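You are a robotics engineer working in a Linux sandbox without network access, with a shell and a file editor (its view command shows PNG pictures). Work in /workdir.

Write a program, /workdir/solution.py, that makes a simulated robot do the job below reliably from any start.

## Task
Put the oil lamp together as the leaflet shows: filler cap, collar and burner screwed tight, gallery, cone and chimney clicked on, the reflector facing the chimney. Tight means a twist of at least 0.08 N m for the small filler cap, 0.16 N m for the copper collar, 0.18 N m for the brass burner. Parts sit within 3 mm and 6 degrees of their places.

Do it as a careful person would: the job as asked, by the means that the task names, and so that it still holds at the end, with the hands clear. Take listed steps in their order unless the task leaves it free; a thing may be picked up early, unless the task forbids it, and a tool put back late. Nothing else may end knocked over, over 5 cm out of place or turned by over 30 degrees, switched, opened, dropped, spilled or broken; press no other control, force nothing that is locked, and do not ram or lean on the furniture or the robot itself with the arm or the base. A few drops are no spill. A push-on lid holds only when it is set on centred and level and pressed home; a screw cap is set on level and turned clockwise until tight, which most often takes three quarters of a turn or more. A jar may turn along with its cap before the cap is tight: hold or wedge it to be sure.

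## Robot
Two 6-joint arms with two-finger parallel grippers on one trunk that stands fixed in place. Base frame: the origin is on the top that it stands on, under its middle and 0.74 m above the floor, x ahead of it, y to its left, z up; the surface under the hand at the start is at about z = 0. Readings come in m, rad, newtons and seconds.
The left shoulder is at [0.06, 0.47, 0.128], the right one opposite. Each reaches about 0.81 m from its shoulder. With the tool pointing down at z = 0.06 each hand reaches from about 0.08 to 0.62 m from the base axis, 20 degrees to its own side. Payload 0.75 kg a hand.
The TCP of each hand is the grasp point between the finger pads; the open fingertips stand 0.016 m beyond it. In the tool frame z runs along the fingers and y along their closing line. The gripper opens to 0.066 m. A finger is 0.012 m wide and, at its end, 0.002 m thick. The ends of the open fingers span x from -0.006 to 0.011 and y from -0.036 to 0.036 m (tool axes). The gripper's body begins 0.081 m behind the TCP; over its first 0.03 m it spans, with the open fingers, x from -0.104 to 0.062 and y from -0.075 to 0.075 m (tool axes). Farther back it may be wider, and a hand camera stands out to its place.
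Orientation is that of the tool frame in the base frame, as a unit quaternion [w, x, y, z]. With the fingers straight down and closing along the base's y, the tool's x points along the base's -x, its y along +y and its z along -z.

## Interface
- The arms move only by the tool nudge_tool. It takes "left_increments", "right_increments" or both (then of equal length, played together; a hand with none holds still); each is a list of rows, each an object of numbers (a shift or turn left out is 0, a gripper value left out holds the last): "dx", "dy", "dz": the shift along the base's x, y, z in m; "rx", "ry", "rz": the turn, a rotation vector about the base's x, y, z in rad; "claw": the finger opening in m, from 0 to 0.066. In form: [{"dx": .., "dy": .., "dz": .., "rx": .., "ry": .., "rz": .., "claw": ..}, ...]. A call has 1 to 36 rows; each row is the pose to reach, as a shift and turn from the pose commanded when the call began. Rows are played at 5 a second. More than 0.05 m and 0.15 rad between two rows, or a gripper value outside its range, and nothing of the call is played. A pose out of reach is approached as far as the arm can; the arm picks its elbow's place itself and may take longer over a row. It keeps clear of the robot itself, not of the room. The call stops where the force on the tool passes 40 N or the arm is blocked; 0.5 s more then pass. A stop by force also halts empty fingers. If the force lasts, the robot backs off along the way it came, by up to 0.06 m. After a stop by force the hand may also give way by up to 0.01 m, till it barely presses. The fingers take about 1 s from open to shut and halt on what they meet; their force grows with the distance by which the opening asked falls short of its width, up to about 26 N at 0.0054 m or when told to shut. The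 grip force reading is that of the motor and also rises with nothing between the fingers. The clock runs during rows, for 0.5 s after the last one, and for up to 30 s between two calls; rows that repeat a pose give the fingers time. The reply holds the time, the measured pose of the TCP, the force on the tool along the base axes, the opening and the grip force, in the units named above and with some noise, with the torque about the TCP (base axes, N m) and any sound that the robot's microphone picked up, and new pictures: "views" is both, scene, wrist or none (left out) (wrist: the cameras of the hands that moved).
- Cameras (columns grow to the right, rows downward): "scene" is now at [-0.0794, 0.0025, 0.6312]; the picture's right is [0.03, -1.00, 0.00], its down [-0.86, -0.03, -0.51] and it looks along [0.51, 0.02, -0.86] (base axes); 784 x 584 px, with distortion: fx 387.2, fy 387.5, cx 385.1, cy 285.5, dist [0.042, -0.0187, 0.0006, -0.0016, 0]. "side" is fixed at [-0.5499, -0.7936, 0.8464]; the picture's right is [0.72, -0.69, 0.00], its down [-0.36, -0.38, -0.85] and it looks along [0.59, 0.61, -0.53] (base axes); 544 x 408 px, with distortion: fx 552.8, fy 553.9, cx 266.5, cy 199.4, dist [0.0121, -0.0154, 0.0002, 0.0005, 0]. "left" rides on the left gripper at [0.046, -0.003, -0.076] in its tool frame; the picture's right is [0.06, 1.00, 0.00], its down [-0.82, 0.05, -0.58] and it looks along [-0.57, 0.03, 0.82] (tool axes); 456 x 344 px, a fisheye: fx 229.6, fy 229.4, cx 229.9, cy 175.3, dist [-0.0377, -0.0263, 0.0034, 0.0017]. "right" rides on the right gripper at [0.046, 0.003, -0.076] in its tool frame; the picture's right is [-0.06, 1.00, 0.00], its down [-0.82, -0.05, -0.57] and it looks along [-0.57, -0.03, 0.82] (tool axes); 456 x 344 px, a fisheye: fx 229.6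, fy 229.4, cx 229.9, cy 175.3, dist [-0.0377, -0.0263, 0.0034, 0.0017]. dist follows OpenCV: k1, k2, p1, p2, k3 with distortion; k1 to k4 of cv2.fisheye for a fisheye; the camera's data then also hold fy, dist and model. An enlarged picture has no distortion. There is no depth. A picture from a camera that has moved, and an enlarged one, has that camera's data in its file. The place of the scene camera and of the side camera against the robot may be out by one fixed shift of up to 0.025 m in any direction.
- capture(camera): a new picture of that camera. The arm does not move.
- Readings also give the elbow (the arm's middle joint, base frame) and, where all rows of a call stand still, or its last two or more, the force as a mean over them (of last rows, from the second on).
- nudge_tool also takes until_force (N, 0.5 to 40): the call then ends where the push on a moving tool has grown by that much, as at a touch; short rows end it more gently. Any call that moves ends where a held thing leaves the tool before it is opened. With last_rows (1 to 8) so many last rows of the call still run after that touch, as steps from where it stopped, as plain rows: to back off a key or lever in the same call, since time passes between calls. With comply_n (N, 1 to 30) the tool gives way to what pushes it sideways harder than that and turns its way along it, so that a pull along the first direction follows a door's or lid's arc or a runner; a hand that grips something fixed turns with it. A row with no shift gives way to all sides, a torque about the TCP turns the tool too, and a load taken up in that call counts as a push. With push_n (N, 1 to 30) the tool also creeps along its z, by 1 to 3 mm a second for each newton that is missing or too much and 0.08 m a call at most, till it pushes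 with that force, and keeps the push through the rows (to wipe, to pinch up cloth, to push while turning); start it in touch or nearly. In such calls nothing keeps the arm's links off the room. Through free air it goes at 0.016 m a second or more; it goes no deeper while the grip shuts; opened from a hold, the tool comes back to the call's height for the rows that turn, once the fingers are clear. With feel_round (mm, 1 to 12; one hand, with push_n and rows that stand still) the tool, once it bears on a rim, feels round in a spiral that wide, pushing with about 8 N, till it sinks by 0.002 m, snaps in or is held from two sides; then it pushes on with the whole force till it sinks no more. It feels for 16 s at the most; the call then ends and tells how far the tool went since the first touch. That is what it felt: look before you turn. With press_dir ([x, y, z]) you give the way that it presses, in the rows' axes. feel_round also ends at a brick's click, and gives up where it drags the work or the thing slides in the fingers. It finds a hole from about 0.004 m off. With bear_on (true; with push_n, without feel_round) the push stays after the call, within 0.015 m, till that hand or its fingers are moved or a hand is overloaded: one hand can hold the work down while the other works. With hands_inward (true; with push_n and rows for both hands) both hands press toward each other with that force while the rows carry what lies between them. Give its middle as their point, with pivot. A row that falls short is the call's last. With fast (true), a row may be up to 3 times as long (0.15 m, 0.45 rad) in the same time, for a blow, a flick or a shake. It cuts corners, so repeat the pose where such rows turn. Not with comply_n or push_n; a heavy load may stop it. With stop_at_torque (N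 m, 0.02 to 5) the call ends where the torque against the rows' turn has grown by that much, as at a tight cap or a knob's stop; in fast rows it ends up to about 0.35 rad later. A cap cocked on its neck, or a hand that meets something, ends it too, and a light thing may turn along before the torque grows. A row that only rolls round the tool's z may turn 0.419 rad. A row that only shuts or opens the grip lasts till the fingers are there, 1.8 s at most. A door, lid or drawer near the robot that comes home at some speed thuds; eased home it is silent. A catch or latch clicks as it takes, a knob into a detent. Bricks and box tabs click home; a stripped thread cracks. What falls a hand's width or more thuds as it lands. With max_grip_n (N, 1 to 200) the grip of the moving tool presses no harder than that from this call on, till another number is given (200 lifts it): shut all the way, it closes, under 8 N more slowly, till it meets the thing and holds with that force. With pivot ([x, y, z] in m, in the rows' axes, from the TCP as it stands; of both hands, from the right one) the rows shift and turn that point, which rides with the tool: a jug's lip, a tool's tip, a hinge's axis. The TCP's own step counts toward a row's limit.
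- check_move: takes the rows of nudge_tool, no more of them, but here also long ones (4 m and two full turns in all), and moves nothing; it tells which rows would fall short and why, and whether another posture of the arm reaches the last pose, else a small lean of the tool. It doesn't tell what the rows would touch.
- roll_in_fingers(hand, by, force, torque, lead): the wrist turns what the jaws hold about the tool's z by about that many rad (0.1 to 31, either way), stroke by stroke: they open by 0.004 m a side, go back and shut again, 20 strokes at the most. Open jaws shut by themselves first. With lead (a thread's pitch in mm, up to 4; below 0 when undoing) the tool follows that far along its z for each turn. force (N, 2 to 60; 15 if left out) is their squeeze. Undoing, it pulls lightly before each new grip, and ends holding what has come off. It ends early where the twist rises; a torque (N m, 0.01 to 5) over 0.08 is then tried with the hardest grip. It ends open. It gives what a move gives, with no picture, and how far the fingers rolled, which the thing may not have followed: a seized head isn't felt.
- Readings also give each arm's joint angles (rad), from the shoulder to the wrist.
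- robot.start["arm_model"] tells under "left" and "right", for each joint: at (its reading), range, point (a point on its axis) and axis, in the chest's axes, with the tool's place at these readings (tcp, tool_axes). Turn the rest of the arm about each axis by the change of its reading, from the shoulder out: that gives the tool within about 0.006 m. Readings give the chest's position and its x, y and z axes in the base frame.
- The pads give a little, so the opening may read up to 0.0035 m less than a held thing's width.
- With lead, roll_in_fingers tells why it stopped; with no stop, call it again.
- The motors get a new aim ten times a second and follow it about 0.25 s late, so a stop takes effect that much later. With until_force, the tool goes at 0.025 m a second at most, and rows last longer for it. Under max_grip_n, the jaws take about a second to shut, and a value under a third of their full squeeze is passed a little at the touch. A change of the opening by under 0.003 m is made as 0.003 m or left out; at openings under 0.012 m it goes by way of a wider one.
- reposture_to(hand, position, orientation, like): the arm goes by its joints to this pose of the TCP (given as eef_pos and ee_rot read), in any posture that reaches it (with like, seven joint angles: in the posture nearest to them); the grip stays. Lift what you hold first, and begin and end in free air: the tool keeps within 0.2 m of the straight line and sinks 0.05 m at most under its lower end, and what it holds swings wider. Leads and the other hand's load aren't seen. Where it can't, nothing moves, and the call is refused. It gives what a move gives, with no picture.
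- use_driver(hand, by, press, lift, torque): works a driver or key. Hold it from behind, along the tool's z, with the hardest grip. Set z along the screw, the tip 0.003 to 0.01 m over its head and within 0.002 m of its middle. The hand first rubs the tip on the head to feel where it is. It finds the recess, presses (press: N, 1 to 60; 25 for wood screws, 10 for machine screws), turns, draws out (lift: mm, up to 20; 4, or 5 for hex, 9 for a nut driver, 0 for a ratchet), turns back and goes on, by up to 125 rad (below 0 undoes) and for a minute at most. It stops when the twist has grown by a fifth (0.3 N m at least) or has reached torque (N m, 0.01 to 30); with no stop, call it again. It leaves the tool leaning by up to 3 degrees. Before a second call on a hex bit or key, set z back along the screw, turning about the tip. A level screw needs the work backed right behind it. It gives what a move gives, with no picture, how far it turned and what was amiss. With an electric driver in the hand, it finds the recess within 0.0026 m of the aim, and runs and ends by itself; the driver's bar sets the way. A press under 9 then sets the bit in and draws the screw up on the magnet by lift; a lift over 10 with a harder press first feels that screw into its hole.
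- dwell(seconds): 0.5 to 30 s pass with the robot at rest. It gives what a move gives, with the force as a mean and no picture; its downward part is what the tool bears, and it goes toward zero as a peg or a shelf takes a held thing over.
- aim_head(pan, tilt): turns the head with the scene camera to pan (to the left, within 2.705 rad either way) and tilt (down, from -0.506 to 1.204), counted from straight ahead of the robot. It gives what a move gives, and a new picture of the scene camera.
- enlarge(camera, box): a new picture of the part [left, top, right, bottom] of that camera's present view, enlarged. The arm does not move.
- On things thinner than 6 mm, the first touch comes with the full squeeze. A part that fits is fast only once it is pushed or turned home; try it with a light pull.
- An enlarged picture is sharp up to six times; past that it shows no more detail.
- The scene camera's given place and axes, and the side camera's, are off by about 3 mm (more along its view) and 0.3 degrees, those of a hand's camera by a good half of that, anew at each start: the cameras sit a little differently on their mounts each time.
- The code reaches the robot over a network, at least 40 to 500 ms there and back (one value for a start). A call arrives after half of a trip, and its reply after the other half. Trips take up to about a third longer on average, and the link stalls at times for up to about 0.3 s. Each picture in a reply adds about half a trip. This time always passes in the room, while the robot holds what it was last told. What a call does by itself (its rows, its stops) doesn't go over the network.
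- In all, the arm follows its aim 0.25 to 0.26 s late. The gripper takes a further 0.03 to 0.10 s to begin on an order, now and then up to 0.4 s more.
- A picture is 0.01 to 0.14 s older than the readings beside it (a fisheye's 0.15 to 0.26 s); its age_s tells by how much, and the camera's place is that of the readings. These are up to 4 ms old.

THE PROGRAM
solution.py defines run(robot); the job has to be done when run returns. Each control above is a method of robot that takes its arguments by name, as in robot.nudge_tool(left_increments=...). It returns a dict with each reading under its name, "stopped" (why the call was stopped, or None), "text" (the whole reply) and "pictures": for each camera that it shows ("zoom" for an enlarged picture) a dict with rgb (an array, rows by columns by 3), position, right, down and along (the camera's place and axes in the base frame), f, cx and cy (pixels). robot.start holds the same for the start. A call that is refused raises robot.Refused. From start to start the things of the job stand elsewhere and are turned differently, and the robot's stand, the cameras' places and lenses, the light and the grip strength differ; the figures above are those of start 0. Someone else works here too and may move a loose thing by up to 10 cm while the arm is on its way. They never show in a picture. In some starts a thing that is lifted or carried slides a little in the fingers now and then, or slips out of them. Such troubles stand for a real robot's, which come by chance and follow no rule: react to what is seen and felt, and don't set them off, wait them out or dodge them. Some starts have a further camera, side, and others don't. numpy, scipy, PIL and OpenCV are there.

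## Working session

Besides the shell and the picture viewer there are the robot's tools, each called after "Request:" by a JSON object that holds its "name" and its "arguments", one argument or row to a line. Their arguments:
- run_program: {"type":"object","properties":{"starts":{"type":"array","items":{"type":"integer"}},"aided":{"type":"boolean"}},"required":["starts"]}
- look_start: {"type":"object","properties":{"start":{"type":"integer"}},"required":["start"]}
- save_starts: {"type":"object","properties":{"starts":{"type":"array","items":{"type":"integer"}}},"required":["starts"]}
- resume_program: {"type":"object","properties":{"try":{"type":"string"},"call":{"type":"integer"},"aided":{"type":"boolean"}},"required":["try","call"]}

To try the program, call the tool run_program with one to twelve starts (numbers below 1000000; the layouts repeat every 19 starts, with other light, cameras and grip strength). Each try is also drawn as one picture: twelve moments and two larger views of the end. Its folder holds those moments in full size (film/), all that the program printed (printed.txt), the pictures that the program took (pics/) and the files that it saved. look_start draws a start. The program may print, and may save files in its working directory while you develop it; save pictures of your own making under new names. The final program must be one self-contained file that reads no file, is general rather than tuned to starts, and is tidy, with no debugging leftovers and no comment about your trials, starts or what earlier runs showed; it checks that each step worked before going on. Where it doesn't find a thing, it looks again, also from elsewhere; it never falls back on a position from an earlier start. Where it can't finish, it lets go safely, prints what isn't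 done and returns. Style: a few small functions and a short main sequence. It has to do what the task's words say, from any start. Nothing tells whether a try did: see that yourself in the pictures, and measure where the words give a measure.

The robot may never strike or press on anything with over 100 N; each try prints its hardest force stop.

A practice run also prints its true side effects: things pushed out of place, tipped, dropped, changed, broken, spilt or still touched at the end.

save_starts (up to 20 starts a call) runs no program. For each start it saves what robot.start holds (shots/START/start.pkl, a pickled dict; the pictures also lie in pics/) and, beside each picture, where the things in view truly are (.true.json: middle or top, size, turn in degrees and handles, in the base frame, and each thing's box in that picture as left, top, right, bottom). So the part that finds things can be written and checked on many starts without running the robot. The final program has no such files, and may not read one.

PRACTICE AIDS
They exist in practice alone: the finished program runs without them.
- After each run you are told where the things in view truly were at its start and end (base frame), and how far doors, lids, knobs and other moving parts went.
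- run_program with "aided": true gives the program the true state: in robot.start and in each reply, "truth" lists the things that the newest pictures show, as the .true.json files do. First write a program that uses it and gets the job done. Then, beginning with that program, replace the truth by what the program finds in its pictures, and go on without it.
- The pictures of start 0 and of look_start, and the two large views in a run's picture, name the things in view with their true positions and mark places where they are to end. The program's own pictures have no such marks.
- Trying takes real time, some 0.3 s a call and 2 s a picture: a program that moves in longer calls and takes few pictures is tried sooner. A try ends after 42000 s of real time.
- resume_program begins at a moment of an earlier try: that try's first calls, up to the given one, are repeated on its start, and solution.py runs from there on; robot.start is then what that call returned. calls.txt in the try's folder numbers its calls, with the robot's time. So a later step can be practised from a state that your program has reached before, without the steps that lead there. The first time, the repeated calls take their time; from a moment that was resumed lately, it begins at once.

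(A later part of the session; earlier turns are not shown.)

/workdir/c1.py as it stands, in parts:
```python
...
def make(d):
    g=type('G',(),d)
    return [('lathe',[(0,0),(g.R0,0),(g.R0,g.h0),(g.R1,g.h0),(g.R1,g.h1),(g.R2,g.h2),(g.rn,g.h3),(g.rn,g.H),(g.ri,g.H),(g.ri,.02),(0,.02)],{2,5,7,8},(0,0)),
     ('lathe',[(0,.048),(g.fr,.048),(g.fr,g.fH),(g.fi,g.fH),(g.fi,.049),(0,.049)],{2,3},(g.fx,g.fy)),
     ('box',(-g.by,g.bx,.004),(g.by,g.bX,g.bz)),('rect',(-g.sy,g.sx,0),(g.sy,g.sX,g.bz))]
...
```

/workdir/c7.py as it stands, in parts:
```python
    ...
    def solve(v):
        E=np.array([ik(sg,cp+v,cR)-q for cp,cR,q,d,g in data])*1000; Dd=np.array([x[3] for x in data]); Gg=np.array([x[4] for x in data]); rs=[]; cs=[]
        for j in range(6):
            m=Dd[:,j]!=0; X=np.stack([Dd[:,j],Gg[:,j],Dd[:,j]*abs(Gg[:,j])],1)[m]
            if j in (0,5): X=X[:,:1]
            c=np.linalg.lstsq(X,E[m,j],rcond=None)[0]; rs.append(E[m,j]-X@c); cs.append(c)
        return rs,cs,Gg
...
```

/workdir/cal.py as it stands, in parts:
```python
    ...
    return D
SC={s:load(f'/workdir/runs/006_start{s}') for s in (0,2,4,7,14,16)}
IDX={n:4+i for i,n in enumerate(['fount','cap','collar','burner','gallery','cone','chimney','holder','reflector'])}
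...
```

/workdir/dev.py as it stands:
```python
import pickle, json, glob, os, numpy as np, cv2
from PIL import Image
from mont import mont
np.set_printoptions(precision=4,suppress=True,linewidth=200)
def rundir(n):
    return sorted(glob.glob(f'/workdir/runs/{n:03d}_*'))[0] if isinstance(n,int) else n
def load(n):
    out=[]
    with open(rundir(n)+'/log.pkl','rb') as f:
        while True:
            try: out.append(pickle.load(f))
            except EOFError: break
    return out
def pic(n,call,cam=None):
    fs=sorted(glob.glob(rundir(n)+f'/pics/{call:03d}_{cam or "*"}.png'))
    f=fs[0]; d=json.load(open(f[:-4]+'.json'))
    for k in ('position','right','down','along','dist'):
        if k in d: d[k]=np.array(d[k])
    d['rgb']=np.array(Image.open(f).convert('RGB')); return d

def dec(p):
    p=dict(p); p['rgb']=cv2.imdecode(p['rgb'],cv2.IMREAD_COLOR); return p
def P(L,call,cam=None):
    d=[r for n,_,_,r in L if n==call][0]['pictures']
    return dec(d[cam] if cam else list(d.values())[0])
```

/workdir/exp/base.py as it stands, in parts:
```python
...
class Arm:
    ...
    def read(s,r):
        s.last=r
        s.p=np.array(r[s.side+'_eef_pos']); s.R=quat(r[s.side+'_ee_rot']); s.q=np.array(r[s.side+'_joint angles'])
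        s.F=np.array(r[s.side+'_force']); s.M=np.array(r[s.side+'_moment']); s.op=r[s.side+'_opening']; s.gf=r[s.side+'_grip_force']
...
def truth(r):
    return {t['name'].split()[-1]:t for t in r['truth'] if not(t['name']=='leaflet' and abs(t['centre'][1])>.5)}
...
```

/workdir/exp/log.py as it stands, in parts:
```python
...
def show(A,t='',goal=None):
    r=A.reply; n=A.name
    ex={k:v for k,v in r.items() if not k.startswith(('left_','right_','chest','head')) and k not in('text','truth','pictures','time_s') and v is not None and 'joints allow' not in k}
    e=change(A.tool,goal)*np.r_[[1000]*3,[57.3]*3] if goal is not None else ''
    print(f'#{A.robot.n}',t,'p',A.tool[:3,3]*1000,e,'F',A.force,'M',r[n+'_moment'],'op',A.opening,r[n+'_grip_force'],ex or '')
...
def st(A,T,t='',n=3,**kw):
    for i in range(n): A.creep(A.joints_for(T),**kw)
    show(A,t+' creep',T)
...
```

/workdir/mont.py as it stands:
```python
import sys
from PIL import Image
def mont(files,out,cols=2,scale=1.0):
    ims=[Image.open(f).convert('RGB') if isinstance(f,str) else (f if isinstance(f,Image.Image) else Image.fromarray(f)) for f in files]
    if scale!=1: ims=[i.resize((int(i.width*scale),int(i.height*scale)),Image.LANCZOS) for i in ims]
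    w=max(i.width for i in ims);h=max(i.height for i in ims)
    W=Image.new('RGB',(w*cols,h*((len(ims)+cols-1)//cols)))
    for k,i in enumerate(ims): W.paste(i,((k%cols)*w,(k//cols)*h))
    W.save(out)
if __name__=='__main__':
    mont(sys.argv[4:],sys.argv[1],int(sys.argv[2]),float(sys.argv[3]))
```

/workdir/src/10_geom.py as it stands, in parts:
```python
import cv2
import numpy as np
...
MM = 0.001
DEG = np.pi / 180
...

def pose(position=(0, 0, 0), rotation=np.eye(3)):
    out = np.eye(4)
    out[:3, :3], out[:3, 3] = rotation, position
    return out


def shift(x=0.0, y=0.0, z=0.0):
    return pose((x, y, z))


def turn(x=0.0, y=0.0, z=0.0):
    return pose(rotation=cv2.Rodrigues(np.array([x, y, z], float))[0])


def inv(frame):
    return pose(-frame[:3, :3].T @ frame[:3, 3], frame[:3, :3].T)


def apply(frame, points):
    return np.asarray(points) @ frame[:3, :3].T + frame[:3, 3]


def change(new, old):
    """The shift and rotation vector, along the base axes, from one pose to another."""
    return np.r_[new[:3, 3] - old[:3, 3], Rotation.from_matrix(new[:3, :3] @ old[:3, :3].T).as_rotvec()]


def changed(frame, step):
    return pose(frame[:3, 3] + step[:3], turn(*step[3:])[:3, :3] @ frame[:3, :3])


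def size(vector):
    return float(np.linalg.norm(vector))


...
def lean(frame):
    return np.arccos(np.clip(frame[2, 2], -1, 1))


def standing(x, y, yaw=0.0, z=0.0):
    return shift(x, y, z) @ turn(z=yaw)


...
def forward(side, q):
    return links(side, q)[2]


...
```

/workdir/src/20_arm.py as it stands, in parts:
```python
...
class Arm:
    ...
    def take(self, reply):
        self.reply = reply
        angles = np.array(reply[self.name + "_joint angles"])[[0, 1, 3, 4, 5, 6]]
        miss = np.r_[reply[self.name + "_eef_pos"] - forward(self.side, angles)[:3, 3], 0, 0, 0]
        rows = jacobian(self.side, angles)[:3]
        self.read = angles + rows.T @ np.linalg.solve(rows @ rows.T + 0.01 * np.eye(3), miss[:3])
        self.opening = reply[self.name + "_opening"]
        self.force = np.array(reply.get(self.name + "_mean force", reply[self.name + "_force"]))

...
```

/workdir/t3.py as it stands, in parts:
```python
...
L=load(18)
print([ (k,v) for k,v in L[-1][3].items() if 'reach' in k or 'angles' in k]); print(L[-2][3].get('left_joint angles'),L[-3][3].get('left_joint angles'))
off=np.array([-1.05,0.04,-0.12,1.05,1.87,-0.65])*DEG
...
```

View /workdir/v/a.png

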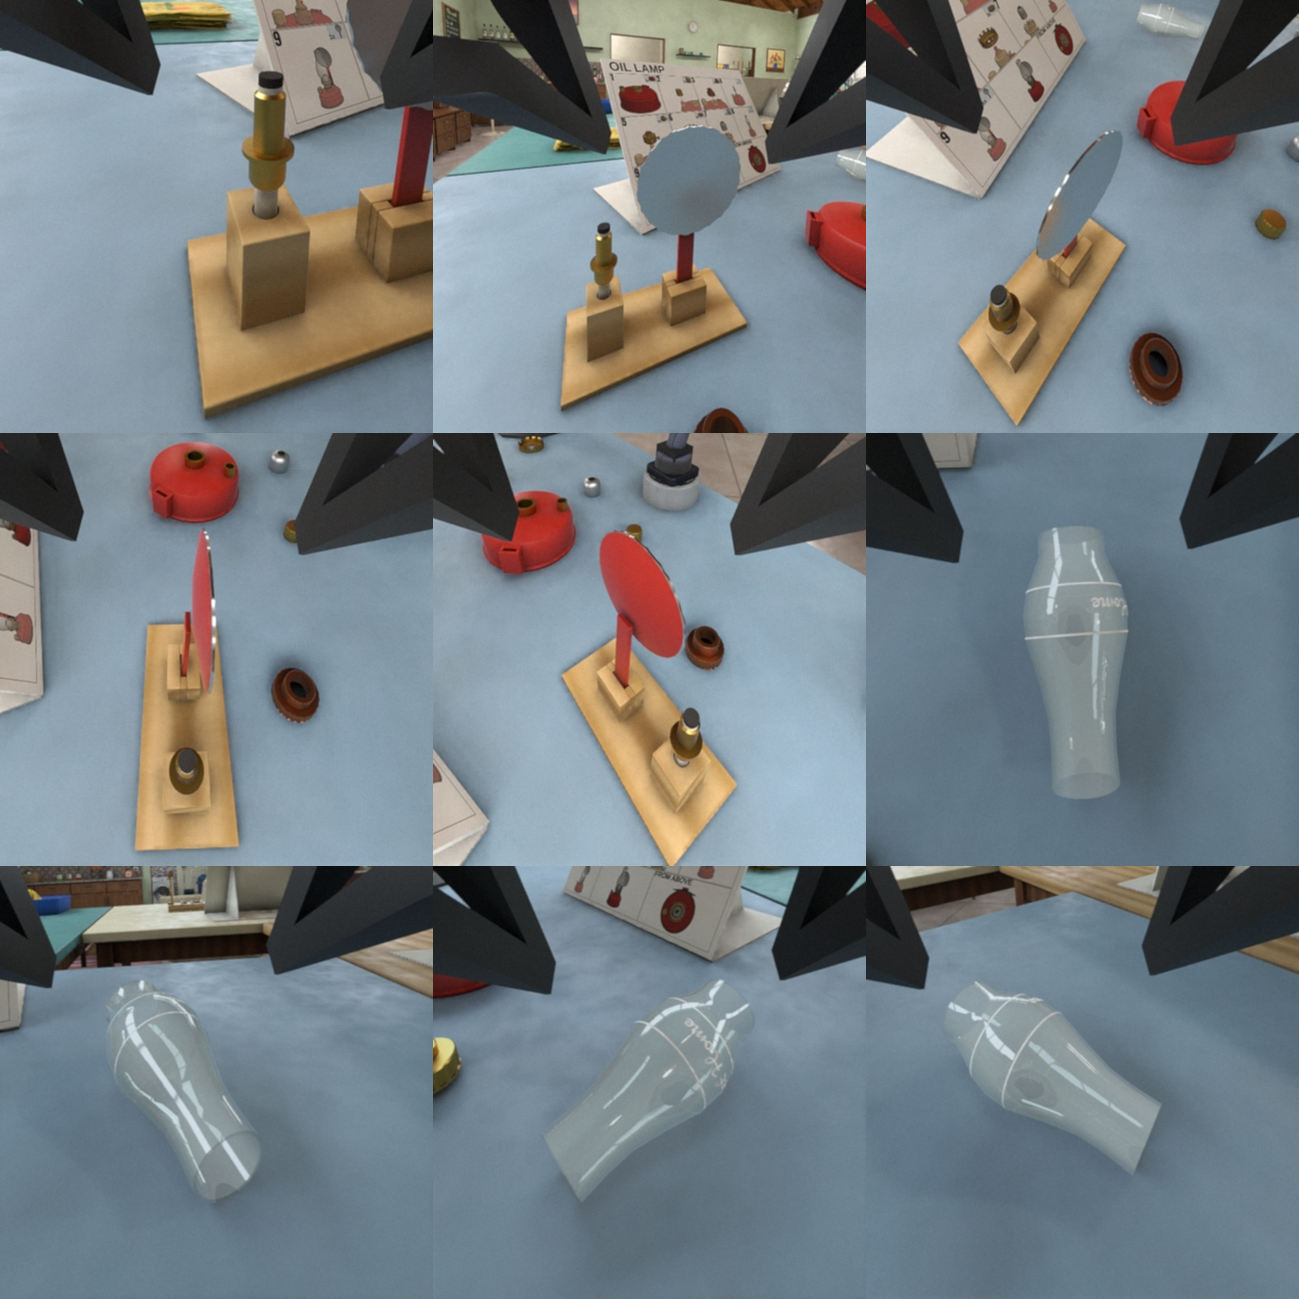

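```bash
cd /workdir; cat > src/30_shapes.py <<'E'


# ---------------------------------------------------------------- shapes (sizes in mm)

class Lathe:
    """A body of revolution. Its outline runs up the outside; sharp lists the corners that show as lines."""
    CELL, BORDER = 0.25 * MM, 0.03

    def __init__(self, outline, sharp=(), at=np.eye(4), glass=False):
        self.outline, self.sharp, self.frame, self.glass = np.array(outline, float) * MM, sharp, at, glass
        self.low = np.array([0, self.outline[:, 1].min() - self.BORDER])
        self.high = self.outline.max(0) + self.BORDER

    @cached_property
    def field(self):
        solid = np.zeros(((self.high - self.low) / self.CELL + 2).astype(int)[::-1], np.uint8)
        cv2.fillPoly(solid, [np.round((self.outline - self.low) / self.CELL).astype(np.int32)], 1)
        return (cv2.distanceTransform(1 - solid, cv2.DIST_L2, 5) - cv2.distanceTransform(solid, cv2.DIST_L2, 5)
                + solid) * self.CELL

    def distance(self, points):
        r, z = np.hypot(points[..., 0], points[..., 1]), points[..., 2]
        near_r, near_z = np.minimum(r, self.high[0]), np.clip(z, self.low[1], self.high[1])
        cell = self.field[((near_z - self.low[1]) / self.CELL + 0.5).astype(int), (near_r / self.CELL + 0.5).astype(int)]
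        return cell + np.hypot(r - near_r, z - near_z)

    def edges(self, eye):
        """Points on the lines and outlines that face the eye, their tangents, and which of them show."""
        steps = np.diff(self.outline, axis=0)
        lengths = np.linalg.norm(steps, axis=1)
        normals = np.stack([steps[:, 1], -steps[:, 0]], 1) / lengths[:, None]
        found = []
        for i, (r, z) in enumerate(self.outline[1:-1], 1):
            angles = np.linspace(0, 2 * np.pi, 120 if r > 0.045 else 64 if r > 0.0145 else 40, endpoint=False)
            c, s = np.cos(angles), np.sin(angles)
            a, b = (n[0] * (eye[0] * c + eye[1] * s - r) + n[1] * (eye[2] - z) > 0 for n in normals[i - 1:i + 1])
            shows = (a | b | self.glass) if i in self.sharp else a != b
            found.append((np.stack([r * c, r * s, z + 0 * c], 1), np.stack([-s, c, 0 * c], 1), shows))
        for start, step, length, normal in zip(self.outline, steps, lengths, normals):
            if step[1] > 1.5 * MM:
                count = 2 if length < 0.0055 else 5 if length < 0.0165 else 10
                r, z = (start + np.linspace(0, 1, 2 * count + 1)[1::2, None] * step).T
                cosine = (start[0] - normal[1] * (eye[2] - start[1]) / normal[0]) / (np.hypot(*eye[:2]) + 1e-9)
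                for way in (1, -1):
                    angle = np.arctan2(eye[1], eye[0]) + way * np.arccos(np.clip(cosine, -1, 1))
                    c, s = np.cos(angle), np.sin(angle)
                    tangent = np.tile([step[0] * c, step[0] * s, step[1]] / length, (count, 1))
                    found.append((np.stack([r * c, r * s, z], 1), tangent, np.full(count, abs(cosine) < 1)))
        return [np.concatenate(column) for column in zip(*found)]

    def skin(self):
        angles = np.linspace(0, 2 * np.pi, 12, endpoint=False)
        return np.array([(r * np.cos(a), r * np.sin(a), z) for r, z in self.outline if r > 0 for a in angles])


class Box:
    """A block. One of no height is only a drawn rectangle."""
    glass = False

    def __init__(self, xs, ys, zs, at=np.eye(4)):
        low, high = np.array([xs, ys, zs], float).T * MM
        self.frame, self.half = at @ pose((low + high) / 2), (high - low) / 2

    def distance(self, points):
        outside = np.abs(points) - self.half
        return np.linalg.norm(np.maximum(outside, 0), axis=-1) + np.minimum(outside.max(-1), 0)

    def edges(self, eye):
        points, tangents = [], []
        for axis in np.flatnonzero(self.half):
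            count = 3 if self.half[axis] < 0.0035 else 6 if self.half[axis] < 0.025 else 20
            for corner in product((-1.0, 1.0), repeat=2):
                signs = np.insert(np.tile(corner, (count, 1)), axis, np.linspace(-1, 1, 2 * count + 1)[1::2], 1)
                if self.half[2] > 0 or signs[0, 2] > 0:
                    points.append(signs * self.half)
                    tangents.append(np.tile(np.eye(3)[axis], (count, 1)))
        points = np.concatenate(points)
        return points, np.concatenate(tangents), np.ones(len(points), bool)

    def skin(self):
        return np.array(list(product(*(np.linspace(-h, h, 2 + int(h / 0.008)) for h in self.half))))


class Model:
    """Shapes that move as one, each with its frame."""

    def __init__(self, *shapes):
        self.pieces = [(shape.frame, shape) for shape in shapes]

    def joined(self, other, frame):
        both = Model()
        both.pieces = self.pieces + [(frame @ inner, shape) for inner, shape in other.pieces]
        return both

    @cached_property
    def skin(self):
        return np.concatenate([apply(frame, shape.skin()) for frame, shape in self.pieces])

    @cached_property
    def ball(self):
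        middle = (self.skin.min(0) + self.skin.max(0)) / 2
        return middle, np.linalg.norm(self.skin - middle, axis=1).max()

    def distance(self, points, opaque=False):
        """How far points in the model's frame lie from it; exact only near it."""
        middle, radius = self.ball
        result = np.linalg.norm(points - middle, axis=-1) - radius
        near = result < 0.04
        result[near] = np.min([shape.distance(apply(inv(frame), points[near])) + (opaque and shape.glass)
                               for frame, shape in self.pieces], 0)
        return result

    def edges(self, eye):
        found = []
        for frame, shape in self.pieces:
            points, tangents, shows = shape.edges(apply(inv(frame), eye))
            found.append((apply(frame, points), tangents @ frame[:3, :3].T, shows))
        return [np.concatenate(column) for column in zip(*found)]
E
sed -i 's/^import cv2$/from functools import cached_property\nfrom itertools import product\n\nimport cv2/' src/10_geom.py
cat > src/40_vision.py <<'E'


# ---------------------------------------------------------------- fitting shapes to pictures

def camera_frame(data):
    return pose(data["position"], np.stack([data["right"], data["down"], data["along"]], 1))


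def project(data, frame, points):
    x, y, z = np.moveaxis(apply(inv(frame), points), -1, 0)
    k = data.get("dist")
    if data.get("model") == "fisheye":
        r = np.hypot(x, y) + 1e-12
        t = np.minimum(np.arctan2(r, z), 1.3)
        scale = t * (1 + k[0] * t ** 2 + k[1] * t ** 4 + k[2] * t ** 6 + k[3] * t ** 8) / r
    else:
        z = np.maximum(z, 0.005)
        r2 = np.minimum((x * x + y * y) / z ** 2, 2.0)
        scale = (1 if k is None else 1 + k[0] * r2 + k[1] * r2 ** 2) / z
    return np.stack([data["cx"] + data["f"] * x * scale, data["cy"] + data.get("fy", data["f"]) * y * scale], -1)


class Picture:
    """A picture, the true frame of its camera, and convex bodies in front of everything else."""

    def __init__(self, data, frame, in_front=()):
        self.data, self.frame = data, frame
        self.image = cv2.GaussianBlur(data["rgb"].astype(np.float32), (0, 0), 0.8)
        self.free = np.zeros(self.image.shape[:2], np.uint8)
        self.free[4:-4, 4:-4] = cv2.erode((self.image.max(2) > 3).astype(np.uint8), np.ones((7, 7)))[4:-4, 4:-4]
        for corners in in_front:
            outline = cv2.convexHull(np.clip(self.project(corners), -3e3, 3e3).astype(np.int32))
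            cv2.fillConvexPoly(self.free, outline, 0)
            cv2.polylines(self.free, [outline], True, 0, 5)

    @property
    def eye(self):
        return self.frame[:3, 3]

    def project(self, points):
        return project(self.data, self.frame, points)

    def shows(self, pixels):
        x, y = np.clip(np.round(pixels).astype(int), 0, np.array(self.free.shape[::-1]) - 1).T
        return self.free[y, x] > 0

    def pixel_size(self, point):
        return 1e-4 / size(self.project(point + 1e-4 * self.frame[:3, 0]) - self.project(point))

    def lines(self, model, frame, others=()):
        """The model's edge points in view, in its own frame, with their tangents."""
        eye = apply(inv(frame), self.eye)
        points, tangents, shows = model.edges(eye)
        shows &= self.shows(self.project(apply(frame, points)))
        points, tangents = points[shows], tangents[shows]
        way = (eye - points) / np.linalg.norm(eye - points, axis=1)[:, None]
        rays = points[:, None] + way[:, None] * np.geomspace(0.7 * MM, 0.07, 36)[:, None]
        clear = model.distance(rays, opaque=True).min(1, initial=1) > -0.2 * MM
        rays = points[:, None] + way[:, None] * np.arange(0.002, min(size(eye), 0.25), 0.003)[:, None]
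        for other, place in others:
            clear &= other.distance(apply(inv(place) @ frame, rays), opaque=True).min(1, initial=1) > 1 * MM
        return points[clear], tangents[clear]

    def pixels_and_normals(self, points, tangents):
        pixels = self.project(points)
        along = self.project(points + 1e-4 * tangents) - pixels
        return pixels, along[:, ::-1] * [-1, 1] / (np.linalg.norm(along, axis=1)[:, None] + 1e-12)

    def nearest_edges(self, pixels, normals, reach):
        """How far along each normal the best edge lies, and its contrast."""
        steps = np.arange(-reach - 2, reach + 3)
        beside = np.array([-1.5, 0, 1.5])[:, None, None] * (normals[:, ::-1] * [-1, 1])[:, None, None]
        spots = (pixels[:, None, None] + steps[:, None] * normals[:, None, None] + beside).astype(np.float32)
        colours = cv2.remap(self.image, spots.reshape(-1, len(steps), 2), None, cv2.INTER_LINEAR,
                            borderMode=cv2.BORDER_REPLICATE).reshape(len(pixels), 3, -1, 3).mean(1)
        slope = np.linalg.norm(colours[:, 2:] - colours[:, :-2], axis=2)
        before, here, after = slope[:, :-2], slope[:, 1:-1], slope[:, 2:]
        contrast = np.where((here >= before) & (here > after), here / (colours[:, 2:-2].mean(2) + 30), 0)
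        best = np.arange(len(pixels)), (np.sqrt(contrast) * np.exp(-1.4 * (steps[2:-2] / reach) ** 2)).argmax(1)
        peak = 0.5 * (before - after)[best] / np.minimum((before - 2 * here + after)[best], -1e-6)
        return steps[2:-2][best[1]] + np.clip(peak, -0.5, 0.5), contrast[best]

    @cached_property
    def edge_maps(self):
        """Edge strength for each of twelve directions of the normal."""
        smooth = cv2.GaussianBlur(self.image, (0, 0), 1.0)
        scale = 8 * 0.04 * (smooth.mean(2, keepdims=True) + 30)
        gx, gy = cv2.Sobel(smooth, -1, 1, 0) / scale, cv2.Sobel(smooth, -1, 0, 1) / scale
        xx, xy, yy = (gx * gx).sum(2), (gx * gy).sum(2), (gy * gy).sum(2)
        slopes = [np.sqrt(np.abs(xx * np.cos(a) ** 2 + xy * np.sin(2 * a) + yy * np.sin(a) ** 2))
                  for a in np.arange(12) * np.pi / 12]
        strengths = [np.tanh(np.maximum(slopes[k] - 0.7 * slopes[k - 6], 0)) * self.free for k in range(12)]
        return [cv2.GaussianBlur(strength.astype(np.float32), (0, 0), 1.5) for strength in strengths]

    def slide(self, model, frame, radius, others=(), level=True):
        """Slide the model over the picture, by up to radius metres. Returns its best frame and the score."""
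        points, tangents = self.lines(model, frame, others)
        if len(points) < 15:
            return frame, 0.0
        middle = apply(frame, points.mean(0))
        reach = int(min(radius / self.pixel_size(middle), 150)) + 1
        pixels, normals = self.pixels_and_normals(apply(frame, points), tangents @ frame[:3, :3].T)
        maps = [np.pad(edge_map, reach) for edge_map in self.edge_maps]
        bins = np.round(np.arctan2(normals[:, 1], normals[:, 0]) / np.pi * 12).astype(int) % 12
        score = sum(maps[k][y:y + 2 * reach + 1, x:x + 2 * reach + 1]
                    for k, (x, y) in zip(bins, np.round(pixels).astype(int))) / len(points)
        offset = np.array(np.unravel_index(score.argmax(), score.shape))[::-1] - reach
        ways = np.eye(3)[:2] if level else self.frame[:3, :2].T
        slopes = (self.project(middle + 1e-4 * ways) - self.project(middle)).T / 1e-4
        return pose(np.linalg.solve(slopes, offset) @ ways) @ frame, float(score.max())


class Fit:
    """Pull a model onto the edges of some pictures.

    doubt holds how far (m) and how much (rad) it may be from the guess, along and about the base axes.
    """

    def __init__(self, model, pictures, guess, doubt, others=(), start=None, reaches=(8, 6, 4, 3, 3)):
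        self.frame = guess if start is None else start
        prior = np.diag(1 / np.asarray(doubt) ** 2)
        for reach in reaches:
            self.information, pull, matches = np.zeros((6, 6)), np.zeros(6), [np.zeros(0, bool)]
            for picture in pictures:
                points, tangents = picture.lines(model, self.frame, others)
                if len(points):
                    slopes, offsets, contrast = self.measure(picture, points, tangents, reach)
                    spread = max(0.5, reach / 4)
                    weights = np.clip((contrast - 0.03) / 0.1, 0, 1) / (spread ** 2 + offsets ** 2) / 3
                    self.information += slopes.T @ (slopes * weights[:, None])
                    pull += slopes.T @ (weights * offsets)
                    matches.append((np.abs(offsets) < 1.2) & (contrast > 0.04))
            pull -= prior @ change(self.frame, guess)
            self.frame = changed(self.frame, np.linalg.solve(self.information + prior, pull))
        matches = np.concatenate(matches)
        self.match = matches.sum() / max(len(matches), 40)

    def measure(self, picture, points, tangents, reach):
        points = apply(self.frame, points)
        pixels, normals = picture.pixels_and_normals(points, tangents @ self.frame[:3, :3].T)
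        moves = np.stack([((picture.project(points + 1e-4 * axis) - pixels) * normals).sum(1) / 1e-4
                          for axis in np.eye(3)], 1)
        slopes = np.hstack([moves, np.cross(points - self.frame[:3, 3], moves)])
        return slopes, *picture.nearest_edges(pixels, normals, reach)
E
cat > dv.py <<'E'
"""dev helpers on top of the final sources"""
from dev import *
import glob as _g
for _f in sorted(_g.glob('/workdir/src/*.py')): exec(compile(open(_f).read(),_f,'exec'))
from exp.base import truth
np.set_printoptions(precision=2,suppress=True,linewidth=200)
def draw(p,items,k=1.,crop=True,others=()):
    im=cv2.resize(p.data['rgb'],None,fx=k,fy=k,interpolation=cv2.INTER_CUBIC); Q=[]
    im=np.ascontiguousarray(im)
    for (m,f),col in zip(items,[(0,255,0),(255,0,255),(0,255,255),(255,255,0)]*4):
        q=(p.project(apply(f,p.lines(m,f,others)[0]))+.5)*k-.5; Q.append(q)
        for x,y in q: cv2.circle(im,(int(round(x*8)),int(round(y*8))),5,col,-1,cv2.LINE_AA,3)
    q=np.concatenate(Q)
    if crop and len(q):
        lo=np.maximum(q.min(0).astype(int)-15,0); hi=q.max(0).astype(int)+15; im=im[lo[1]:hi[1],lo[0]:hi[0]]
    return im
def fitsize(im,s=330):
    k=s/max(im.shape[:2]); return cv2.resize(im,None,fx=k,fy=k,interpolation=cv2.INTER_AREA if k<1 else cv2.INTER_CUBIC)
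def drawfit(p,items,s=330,others=()):
    return fitsize(draw(p,items,min(6,s/max(draw(p,items,1,others=others).shape[:2])),others=others),s)
def dims(make,D,free,obs,reaches,dsig=2.):
    """obs: list of [picture, frame, doubt, others]; refines D (mm) and frames"""
    D=dict(D); D0=dict(D); nf=len(free); G=lambda d:make(type('G',(),d)); g0=[o[1].copy() for o in obs]
    for reach in reaches:
        m=G(D); ms=[G(dict(D,**{n:D[n]+.01})) for n in free]; H=np.zeros((nf+6*len(obs),)*2); g=np.zeros(len(H)); st=[]
        for k,(p,f,doubt,others) in enumerate(obs):
            eye=apply(inv(f),p.eye); allp=m.edges(eye)[0]; pts,tan=p.lines(m,f,others)
            idx=[np.argmin(((allp-q)**2).sum(1)) for q in pts]
            F=Fit.__new__(Fit); F.frame=f; sl,off,con=F.measure(p,pts,tan,reach)
            J=np.zeros((len(pts),len(H))); s=slice(nf+6*k,nf+6*k+6); J[:,s]=sl
            for a,m2 in enumerate(ms):
                e=m2.edges(eye)[0]
                if len(e)==len(allp): J[:,a]=(((e[idx]-pts)@f[:3,:3].T)*sl[:,:3]).sum(1)/.01
            sg=max(.5,reach/4); w=np.clip((con-.03)/.1,0,1)/(sg**2+off**2)
            H+=J.T@(J*w[:,None]); g+=J.T@(w*off); st.append(np.mean((abs(off)<1.2)&(con>.04)))
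            pr=1/np.array(doubt)**2; H[s,s]+=np.diag(pr); g[s]-=pr*change(f,g0[k])
        for a,n in enumerate(free): H[a,a]+=1/dsig**2; g[a]-=(D[n]-D0[n])/dsig**2
        x=np.linalg.solve(H,g)
        for a,n in enumerate(free): D[n]+=x[a]
        for k,o in enumerate(obs): o[1]=changed(o[1],x[nf+6*k:][:6])
    sd=np.sqrt(np.diag(np.linalg.inv(H)))
    print(', '.join(f'{n}={D[n]:.2f}' +(f'({sd[a]:.1f})' if sd[a]>.15 else '') for a,n in enumerate(free))); print('match',np.round(st,2))
    return D,G(D)
OFF={'left':np.array([-1.05,0.04,-0.12,1.05,1.87,-0.65])*DEG,'right':np.array([-1.25,0.32,0.02,1.45,1.54,-5.58])*DEG}
def handpic(L,k,hand):
    r=[r for n,_,_,r in L if n<=k and hand+'_eef_pos' in r][-1]; q=np.array(r[hand+'_joint angles'])[[0,1,3,4,5,6]]; s=1 if hand=='left' else -1
    d=P(L,k); return Picture(d,forward(s,q+OFF[hand])@inv(forward(s,q))@camera_frame(d))
SH=dict(zip((0,2,4,7,14,16),pickle.load(open('/workdir/sh.pkl','rb'))))
def scenepic(s,k):
    L=load(f'/workdir/runs/006_start{s}'); d=P(L,k); T=truth(L[0][3]); T.update(truth(L[3][3]))
    return Picture(d,pose(-SH[s])@camera_frame(d)),T
def tframe(t): return standing(t['centre'][0],t['centre'][1],t['yaw']*DEG)
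E
cat > d1.py <<'E'
from dv import *
L=load(19); L18=load(18)
hp=[handpic(L,k,'left') for k in (5,8,11,14,17)]+[handpic(L18,11,'left')]
sp=[scenepic(s,11) for s in SH]
def holder(g): return Model(Box((-77.5,77.5),(-36,36),(0,g.t)),Box((g.wx-g.w,g.wx+g.w),(-g.w,g.w),(g.t,45)),Box((g.sx-g.a,g.sx+g.a),(-g.b,g.b),(g.t,g.h)))
D=dict(t=5,wx=-46,w=13,sx=28,a=16,b=12,h=30); m=holder(type('G',(),D))
Hf=standing(.281,.248,-np.pi/2)
obs=[[p,p.slide(m,Hf,.012,level=False)[0],[.004]*3+[.02]*3,()] for p in hp]+[[p,p.slide(m,tframe(T['holder']),.005)[0],[.003]*3+[.01]*3,()] for p,T in sp]
D,m=dims(holder,D,list(D),obs,[10,8,6,5,4,3,3],3)
pickle.dump([o[1] for o in obs],open('d1.pkl','wb'))
for o in obs[:6]: print(change(o[1],Hf)*np.r_[[1000]*3,[57.3]*3])
HM=m; hf=[o[1] for o in obs]; pics=[o[0] for o in obs]
def wick(g): return Model(Lathe([(0,0),(g.rc,0),(g.rc,g.z1),(g.r1,g.z1),(g.rp,g.z2),(g.rp,g.z3),(g.rf,g.z3),(g.rf,g.z4),(g.rt,g.z4),(g.rt,g.z5),(g.rk,g.z5),(g.rk,101),(0,101)],{3,6,7,9,11}))
W=dict(rc=4.8,z1=50,r1=6,rp=8,z2=52,z3=63,rf=11,z4=65.5,rt=6.3,z5=94,rk=4.8); m=wick(type('G',(),W))
use=[0,1,2,3,4,5,6,9,10]
obs=[[pics[i],hf[i]@shift(D['wx']*MM,0,.005),[.001,.001,.0003,.02,.02,.02],[(HM,hf[i])]] for i in use]
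for o in obs: o[1]=o[0].slide(m,o[1],.003,o[3])[0]
W,m=dims(wick,W,list(W),obs,[6,5,4,3,3,3],2)
ims=[drawfit(o[0],[(m,o[1])],others=o[3]) for o in (obs[0],obs[5],obs[6])]
def refl(g): return Model(Box((-g.w,g.w),(-g.t,g.t),(0,g.top)),Lathe([(0,g.d0),(18,g.d0+(g.d1-g.d0)*.13),(35,g.d0+(g.d1-g.d0)*.49),(g.R,g.d1),(g.R,g.d2),(0,g.d0+2)],{3,4},shift(z=g.zc*MM)@turn(x=np.pi/2)))
Rf=dict(w=8,t=1.75,top=108,d0=1.5,d1=9.5,d2=11,R=49.5,zc=135); m=refl(type('G',(),Rf))
use=[1,2,3,4,6,8,9,10,11]
obs=[[pics[i],hf[i]@shift(D['sx']*MM,0,.005)@turn(x=2*DEG),[.0005,.0005,.0003,.01,.02,.03],[(HM,hf[i])]] for i in use]
Rf,m=dims(refl,Rf,list(Rf),obs,[10,8,6,5,4,3,3,3],3)
for o,i in zip(obs,use): print(change(inv(hf[i])@o[1],shift(D['sx']*MM,0,.005))*np.r_[[1000]*3,[57.3]*3])
ims+=[drawfit(o[0],[(m,o[1])],others=o[3]) for o in (obs[0],obs[2],obs[3],obs[4])]+[drawfit(pics[0],[(HM,hf[0])])]
mont(ims,'v/a.png',4)
E
time python d1.py
```

```text
t=4.65, wx=-46.36, w=14.18, sx=27.86, a=17.35, b=13.47, h=31.19(0.2)
match [0.6  0.8  0.67 0.75 0.77 0.63 0.68 0.43 0.6  0.56 0.58 0.66]
[-2.07  0.16 -3.29  0.38 -0.84  0.46]
[-4.54  0.25 -0.02 -0.23  0.27  0.26]
[-3.65  1.86  0.38 -0.34 -1.23  0.39]
[-3.56  2.69  0.61 -0.27  0.73  0.2 ]
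[-3.27  2.94 -0.67 -0.46  0.82  0.14]
[-2.21 -0.63 -2.33  0.28 -0.55  0.6 ]
rc=4.95, z1=51.68(0.3), r1=7.05(0.2), rp=7.93, z2=53.23(0.2), z3=66.55, rf=11.11, z4=67.08, rt=6.46, z5=95.43, rk=5.12
match [0.74 0.77 0.78 0.77 0.77 0.72 0.7  0.64 0.81]
w=7.83, t=1.77, top=109.63(0.4), d0=1.13, d1=9.49, d2=10.19, R=49.88, zc=134.11(0.2)
match [0.93 0.86 0.78 0.89 0.65 0.62 0.74 0.64 0.75]
[-0.11  0.88  0.21  1.62  0.48 -0.55]
[ 0.41  0.17  0.08  0.87  0.27 -0.52]
[ 0.1  -0.77 -0.2   2.11  0.06 -1.1 ]
[ 0.14 -0.69 -0.93  2.41  1.01 -0.35]
[-0.08  0.46  0.31  1.76  0.04 -0.07]
[-0.   -0.26  0.19  1.95 -0.17  0.41]
[ 0.19 -0.08 -0.07  1.67  0.34  0.57]
[ 0.17  0.68  0.23  1.12  0.18 -0.56]
[ 0.11 -0.08  0.17  1.85 -0.86  0.02]
real	0m6.107s
user	0m7.019s
sys	0m0.560s
```

View /workdir/v/a.png

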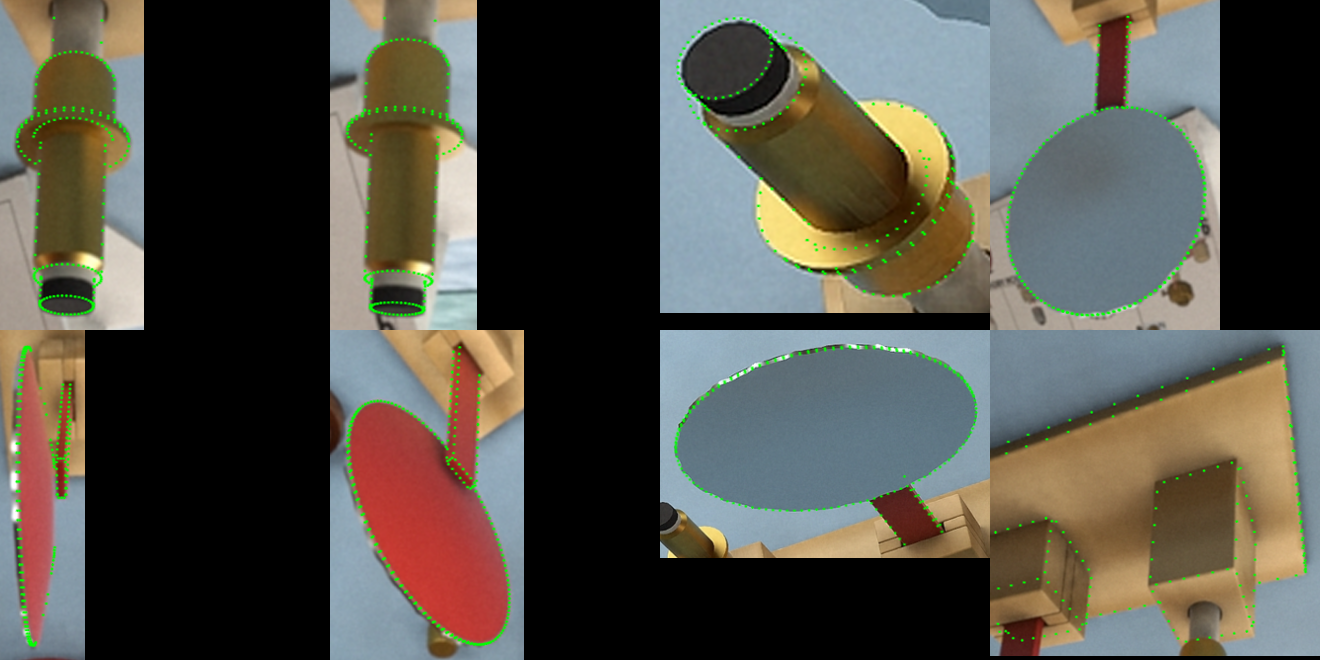

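```bash
cd /workdir; cat > d2.py <<'E'
from dv import *
L=load(19); L18=load(18)
pics=[handpic(L,k,'left') for k in (5,8,11,14,17)]+[handpic(L18,11,'left')]+[scenepic(s,11)[0] for s in SH]
hf=pickle.load(open('d1.pkl','rb'))
HM=Model(Box((-77.5,77.5),(-36,36),(0,5)),Box((-60.3,-32),(-14,14),(5,45)),Box((10.6,45.2),(-13.4,13.4),(5,31)))
def wick(g): return Model(Lathe([(0,0),(5,0),(5,g.z1),(g.r1,g.z1),(g.rp,g.z2),(g.rp,g.z3),(g.rf,g.z3),(g.rf,g.z4),(g.rt,g.z4),(g.rt,g.z5),(5,g.z5+1.5),(5,g.H),(0,g.H)],{3,7,8,11}))
W=dict(z1=51.5,r1=7,rp=8,z2=53,z3=65.5,rf=11,z4=68,rt=6.5,z5=94,H=101); m=wick(type('G',(),W))
obs=[[pics[i],hf[i]@shift(-46*MM,0,.005),[.001,.001,.0005,.02,.02,.02],[(HM,hf[i])]] for i in [0,1,2,3,4,5,6,9,10]]
for o in obs: o[1]=o[0].slide(m,o[1],.003,o[3])[0]
W,m=dims(wick,W,list(W)[:-1],obs,[4,3,3,3],1)
ims=[drawfit(o[0],[(m,o[1])],others=o[3]) for o in (obs[0],obs[6])]
Z=[0,8,16,24,32,40,48,56,66,78,92,108,128,150]
def chim(g): return Model(Lathe([(0,0)]+[(getattr(g,f'r{z}'),z) for z in Z]+[(0,150)],{1,len(Z)},glass=True))
C={f'r{z}':r for z,r in zip(Z,[25,25,25.5,29,33,36,37.5,37,35,31,26.5,22.5,20,19])}; m=chim(type('G',(),C))
def cf(t): return pose(t['centre'])@turn(z=t['yaw']*DEG)@turn(x=100*DEG)@shift(z=-.075)
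t11=dict(centre=[.408,-.323,.031],yaw=-92)
obs=[[handpic(L,k,'right'),cf(t11),[.003,.003,.002,.02,.02,.03],()] for k in (21,24,27,30)]
for s in SH:
    p,T=scenepic(s,10); best=None
    for a in (0,90,180,270):
        f,sc=p.slide(m,cf(dict(T['chimney'],yaw=T['chimney']['yaw']+a)),.004)
        if best is None or sc>best[0]: best=sc,a,f
    print(s,T['chimney']['yaw'],best[:2]); obs.append([p,best[2],[.002,.002,.001,.01,.01,.03],()])
for o in obs[:4]:
    c=[o[0].slide(m,cf(dict(t11,yaw=a)),.008) for a in (-92,-2,88,178)]; print([round(x[1],2) for x in c]); o[1]=max(c,key=lambda x:x[1])[0]
C,m=dims(chim,C,list(C),obs,[10,8,6,5,4,3,3,3],2)
for o in obs: print(lean(o[1])/DEG,apply(o[1],[0,0,.075])*1000)
ims+=[drawfit(o[0],[(m,o[1])]) for o in (obs[0],obs[2],obs[3],obs[4],obs[6])]
p,T=scenepic(0,3); print(T['leaflet'])
f=tframe(T['leaflet']); ims.append(fitsize(draw(p,[(Model(Box((-210,210),(-96.5,96.5),(0,265),)),f)],1.5)))
mont(ims,'v/a.png',4)
E
time python d2.py
```

```text
z1=51.97(0.2), r1=6.57(0.2), rp=7.89, z2=54.11(0.2), z3=66.90, rf=10.97, z4=68.98, rt=6.48, z5=94.00(1.0)
match [0.87 0.87 0.92 0.84 0.78 0.78 0.95 0.93 0.95]
0 11.0 (0.2005368024110794, 0)
2 -56.0 (0.2225249856710434, 180)
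4 167.0 (0.43068400025367737, 90)
7 -162.0 (0.3951947093009949, 90)
14 92.0 (0.40050625801086426, 90)
16 -157.0 (0.3721029758453369, 90)
[0.21, 0.06, 0.16, 0.11]
[0.32, 0.11, 0.26, 0.1]
[0.19, 0.14, 0.19, 0.15]
[0.19, 0.1, 0.25, 0.08]
r0=25.29, r8=25.46, r16=25.66, r24=28.37, r32=31.27, r40=34.53, r48=35.95, r56=36.96, r66=35.84, r78=33.04, r92=28.29, r108=23.56, r128=20.16, r150=19.77
match [0.17 0.33 0.15 0.16 0.22 0.2  0.74 0.85 0.85 0.81]
100.5191209172428 [ 401.21 -316.61   30.03]
100.88779232519012 [ 395.23 -314.14   27.8 ]
98.65611217167871 [ 399.27 -317.94   31.91]
99.8030202378267 [ 406.24 -331.9    26.87]
100.27288013657922 [ 308.91 -276.64   30.54]
100.98170666681455 [ 412.05 -333.15   29.01]
100.41980122696138 [ 333.78 -228.27   33.67]
100.05819794754157 [ 249.05 -273.5    38.32]
100.89572046995428 [ 248.07 -311.96   37.36]
100.11305427774316 [ 129.39 -272.04   36.85]
{'name': 'leaflet', 'centre': [0.519, -0.015, 0.133], 'size': [0.42, 0.193, 0.265], 'yaw': -85.0, 'tilt': 0, 'foot_top_z': [0.0, 0.265]}
real	0m6.250s
user	0m8.119s
sys	0m0.583s
```

View /workdir/v/a.png

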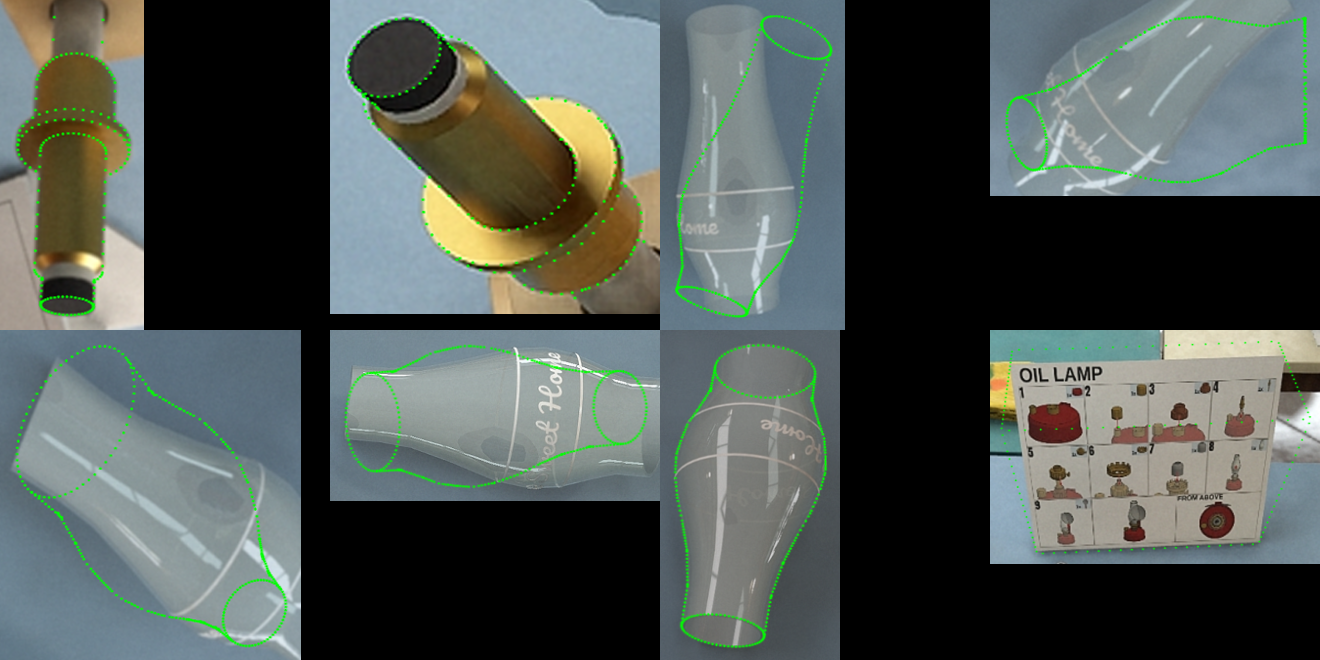

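```bash
cd /workdir; cat > d2.py <<'E'
from dv import *
L=load(19)
Z=[0,8,16,24,32,40,48,56,66,78,92,108,128,150]
def chim(g): return Model(Lathe([(0,0)]+[(getattr(g,f'r{z}'),z) for z in Z]+[(0,150)],{1,len(Z)},glass=True))
C={f'r{z}':r for z,r in zip(Z,[25,25,25.5,28.5,31.5,34.5,36.5,37.3,36,33,28.3,23.6,20.3,19.7])}; m=chim(type('G',(),C))
def cf(t,a): return pose(t['centre'])@turn(z=a*DEG)@turn(y=100*DEG)@shift(z=-.075)
obs=[]
for p,t in [(handpic(L,k,'right'),dict(centre=[.408,-.323,.031])) for k in (21,24,27,30)]+[(lambda p,T:(p,T['chimney']))(*scenepic(s,10)) for s in SH]:
    c=[(p.slide(m,cf(t,a),.006),a) for a in range(0,360,6)]; (f,sc),a=max(c,key=lambda x:x[0][1]); print(a,round(sc,2),end='; ')
    obs.append([p,f,[.002,.002,.001,.01,.01,.05],()])
C,m=dims(chim,C,list(C),obs,[10,8,6,5,4,3,3,3],2)
for o in obs: print(round(lean(o[1])/DEG,1),apply(o[1],[0,0,.075])*1000,end='; ')
ims=[drawfit(o[0],[(m,o[1])]) for o in (obs[0],obs[2],obs[3],obs[4],obs[6])]
def leaf(g): return Model(Box((-g.w,g.w),(0,g.l),(0,0),shift(y=g.y*MM)@turn(x=g.a*DEG)))
D=dict(w=207,l=295,y=-95,a=64); m=leaf(type('G',(),D)); obs=[]
for s in SH:
    p,T=scenepic(s,3); obs.append([p,tframe(T['leaflet']),[.001,.001,.001,.003,.003,.01],()])
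D,m=dims(leaf,D,list(D),obs,[20,14,10,8,6,4,3],10)
ims+=[drawfit(o[0],[(m,o[1])]) for o in obs[:3]]
mont(ims,'v/a.png',4)
E
time python d2.py
```

```text
198 0.38; 198 0.33; 42 0.31; 204 0.5; 78 0.44; 234 0.33; 168 0.46; 198 0.47; 90 0.34; 204 0.36; r0=23.87, r8=25.07, r16=25.49, r24=28.22, r32=31.10, r40=34.33, r48=35.91, r56=36.90, r66=35.84, r78=33.06, r92=28.26, r108=23.46, r128=20.09, r150=19.85
match [0.85 0.52 0.32 0.77 0.79 0.76 0.78 0.86 0.76 0.84]
98.9 [ 401.93 -325.64   32.89]; 99.9 [ 404.25 -324.08   27.21]; 100.4 [ 410.31 -326.59   30.01]; 99.2 [ 401.48 -322.27   30.7 ]; 100.0 [ 306.53 -274.1    33.94]; 99.4 [ 411.35 -334.72   23.5 ]; 100.6 [ 332.81 -227.63   35.51]; 99.9 [ 248.51 -272.84   39.65]; 100.6 [ 248.25 -312.07   36.8 ]; 100.1 [ 129.21 -271.65   37.62]; w=212.57(0.3), l=303.25(0.3), y=-91.24(0.6), a=60.21(0.3)
match [0.99 0.85 0.99 1.   1.   1.  ]
real	0m8.207s
user	0m10.006s
sys	0m0.378s
```

View /workdir/v/a.png

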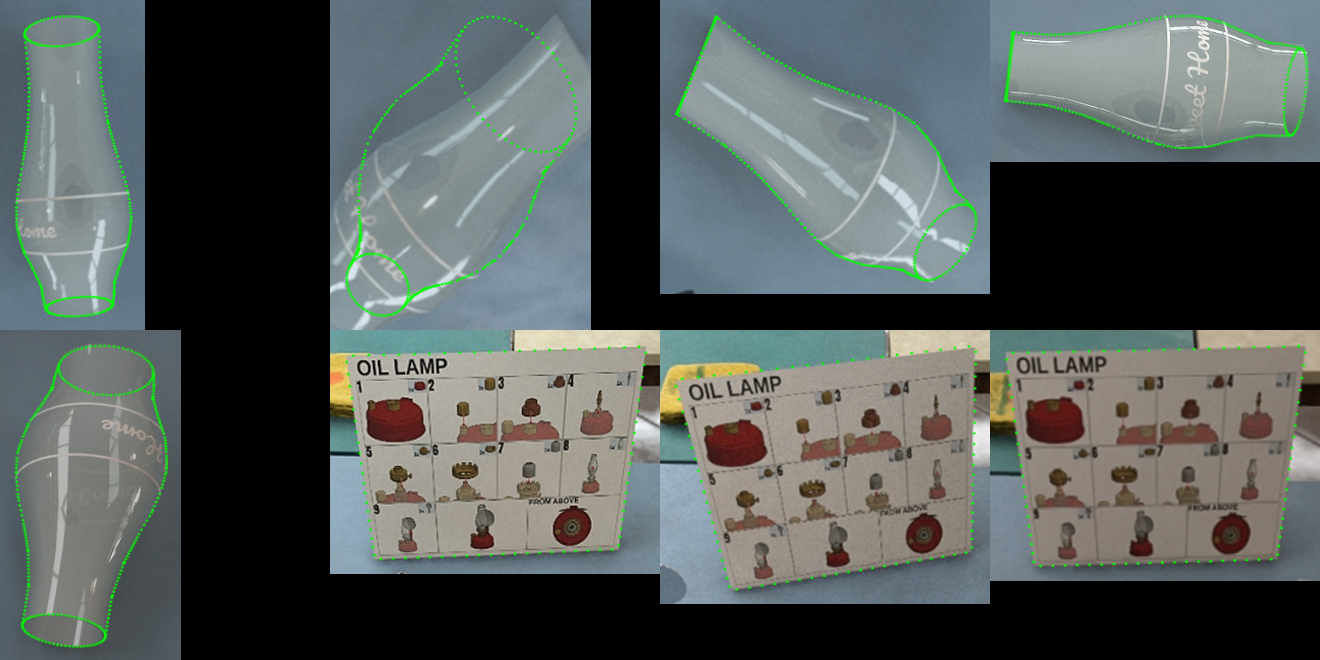

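```bash
cd /workdir; python - <<'E'
import pickle
T=pickle.load(open('truth0.pkl','rb'))
for n in T[0]:
    print(n,sorted({tuple(T[s][n]['size']) for s in T}), sorted({(T[s][n]['centre'][2],T[s][n]['tilt']) for s in T}))
E
```

```text
fount [(0.138, 0.147, 0.066)] [(0.033, 0)]
wick [(0.022, 0.022, 0.101)] [(0.056, 0)]
reflector [(0.1, 0.013, 0.185)] [(0.097, 2)]
cap [(0.025, 0.025, 0.02)] [(0.01, 0)]
collar [(0.04, 0.04, 0.026)] [(0.013, 0)]
burner [(0.056, 0.044, 0.033)] [(0.017, 0)]
gallery [(0.06, 0.06, 0.013)] [(0.007, 0)]
cone [(0.032, 0.032, 0.031)] [(0.016, 0)]
chimney [(0.075, 0.075, 0.15)] [(0.031, 100), (0.034, 100)]
leaflet [(0.42, 0.193, 0.265)] [(0.133, 0)]
holder [(0.155, 0.072, 0.045)] [(0.023, 0)]
```

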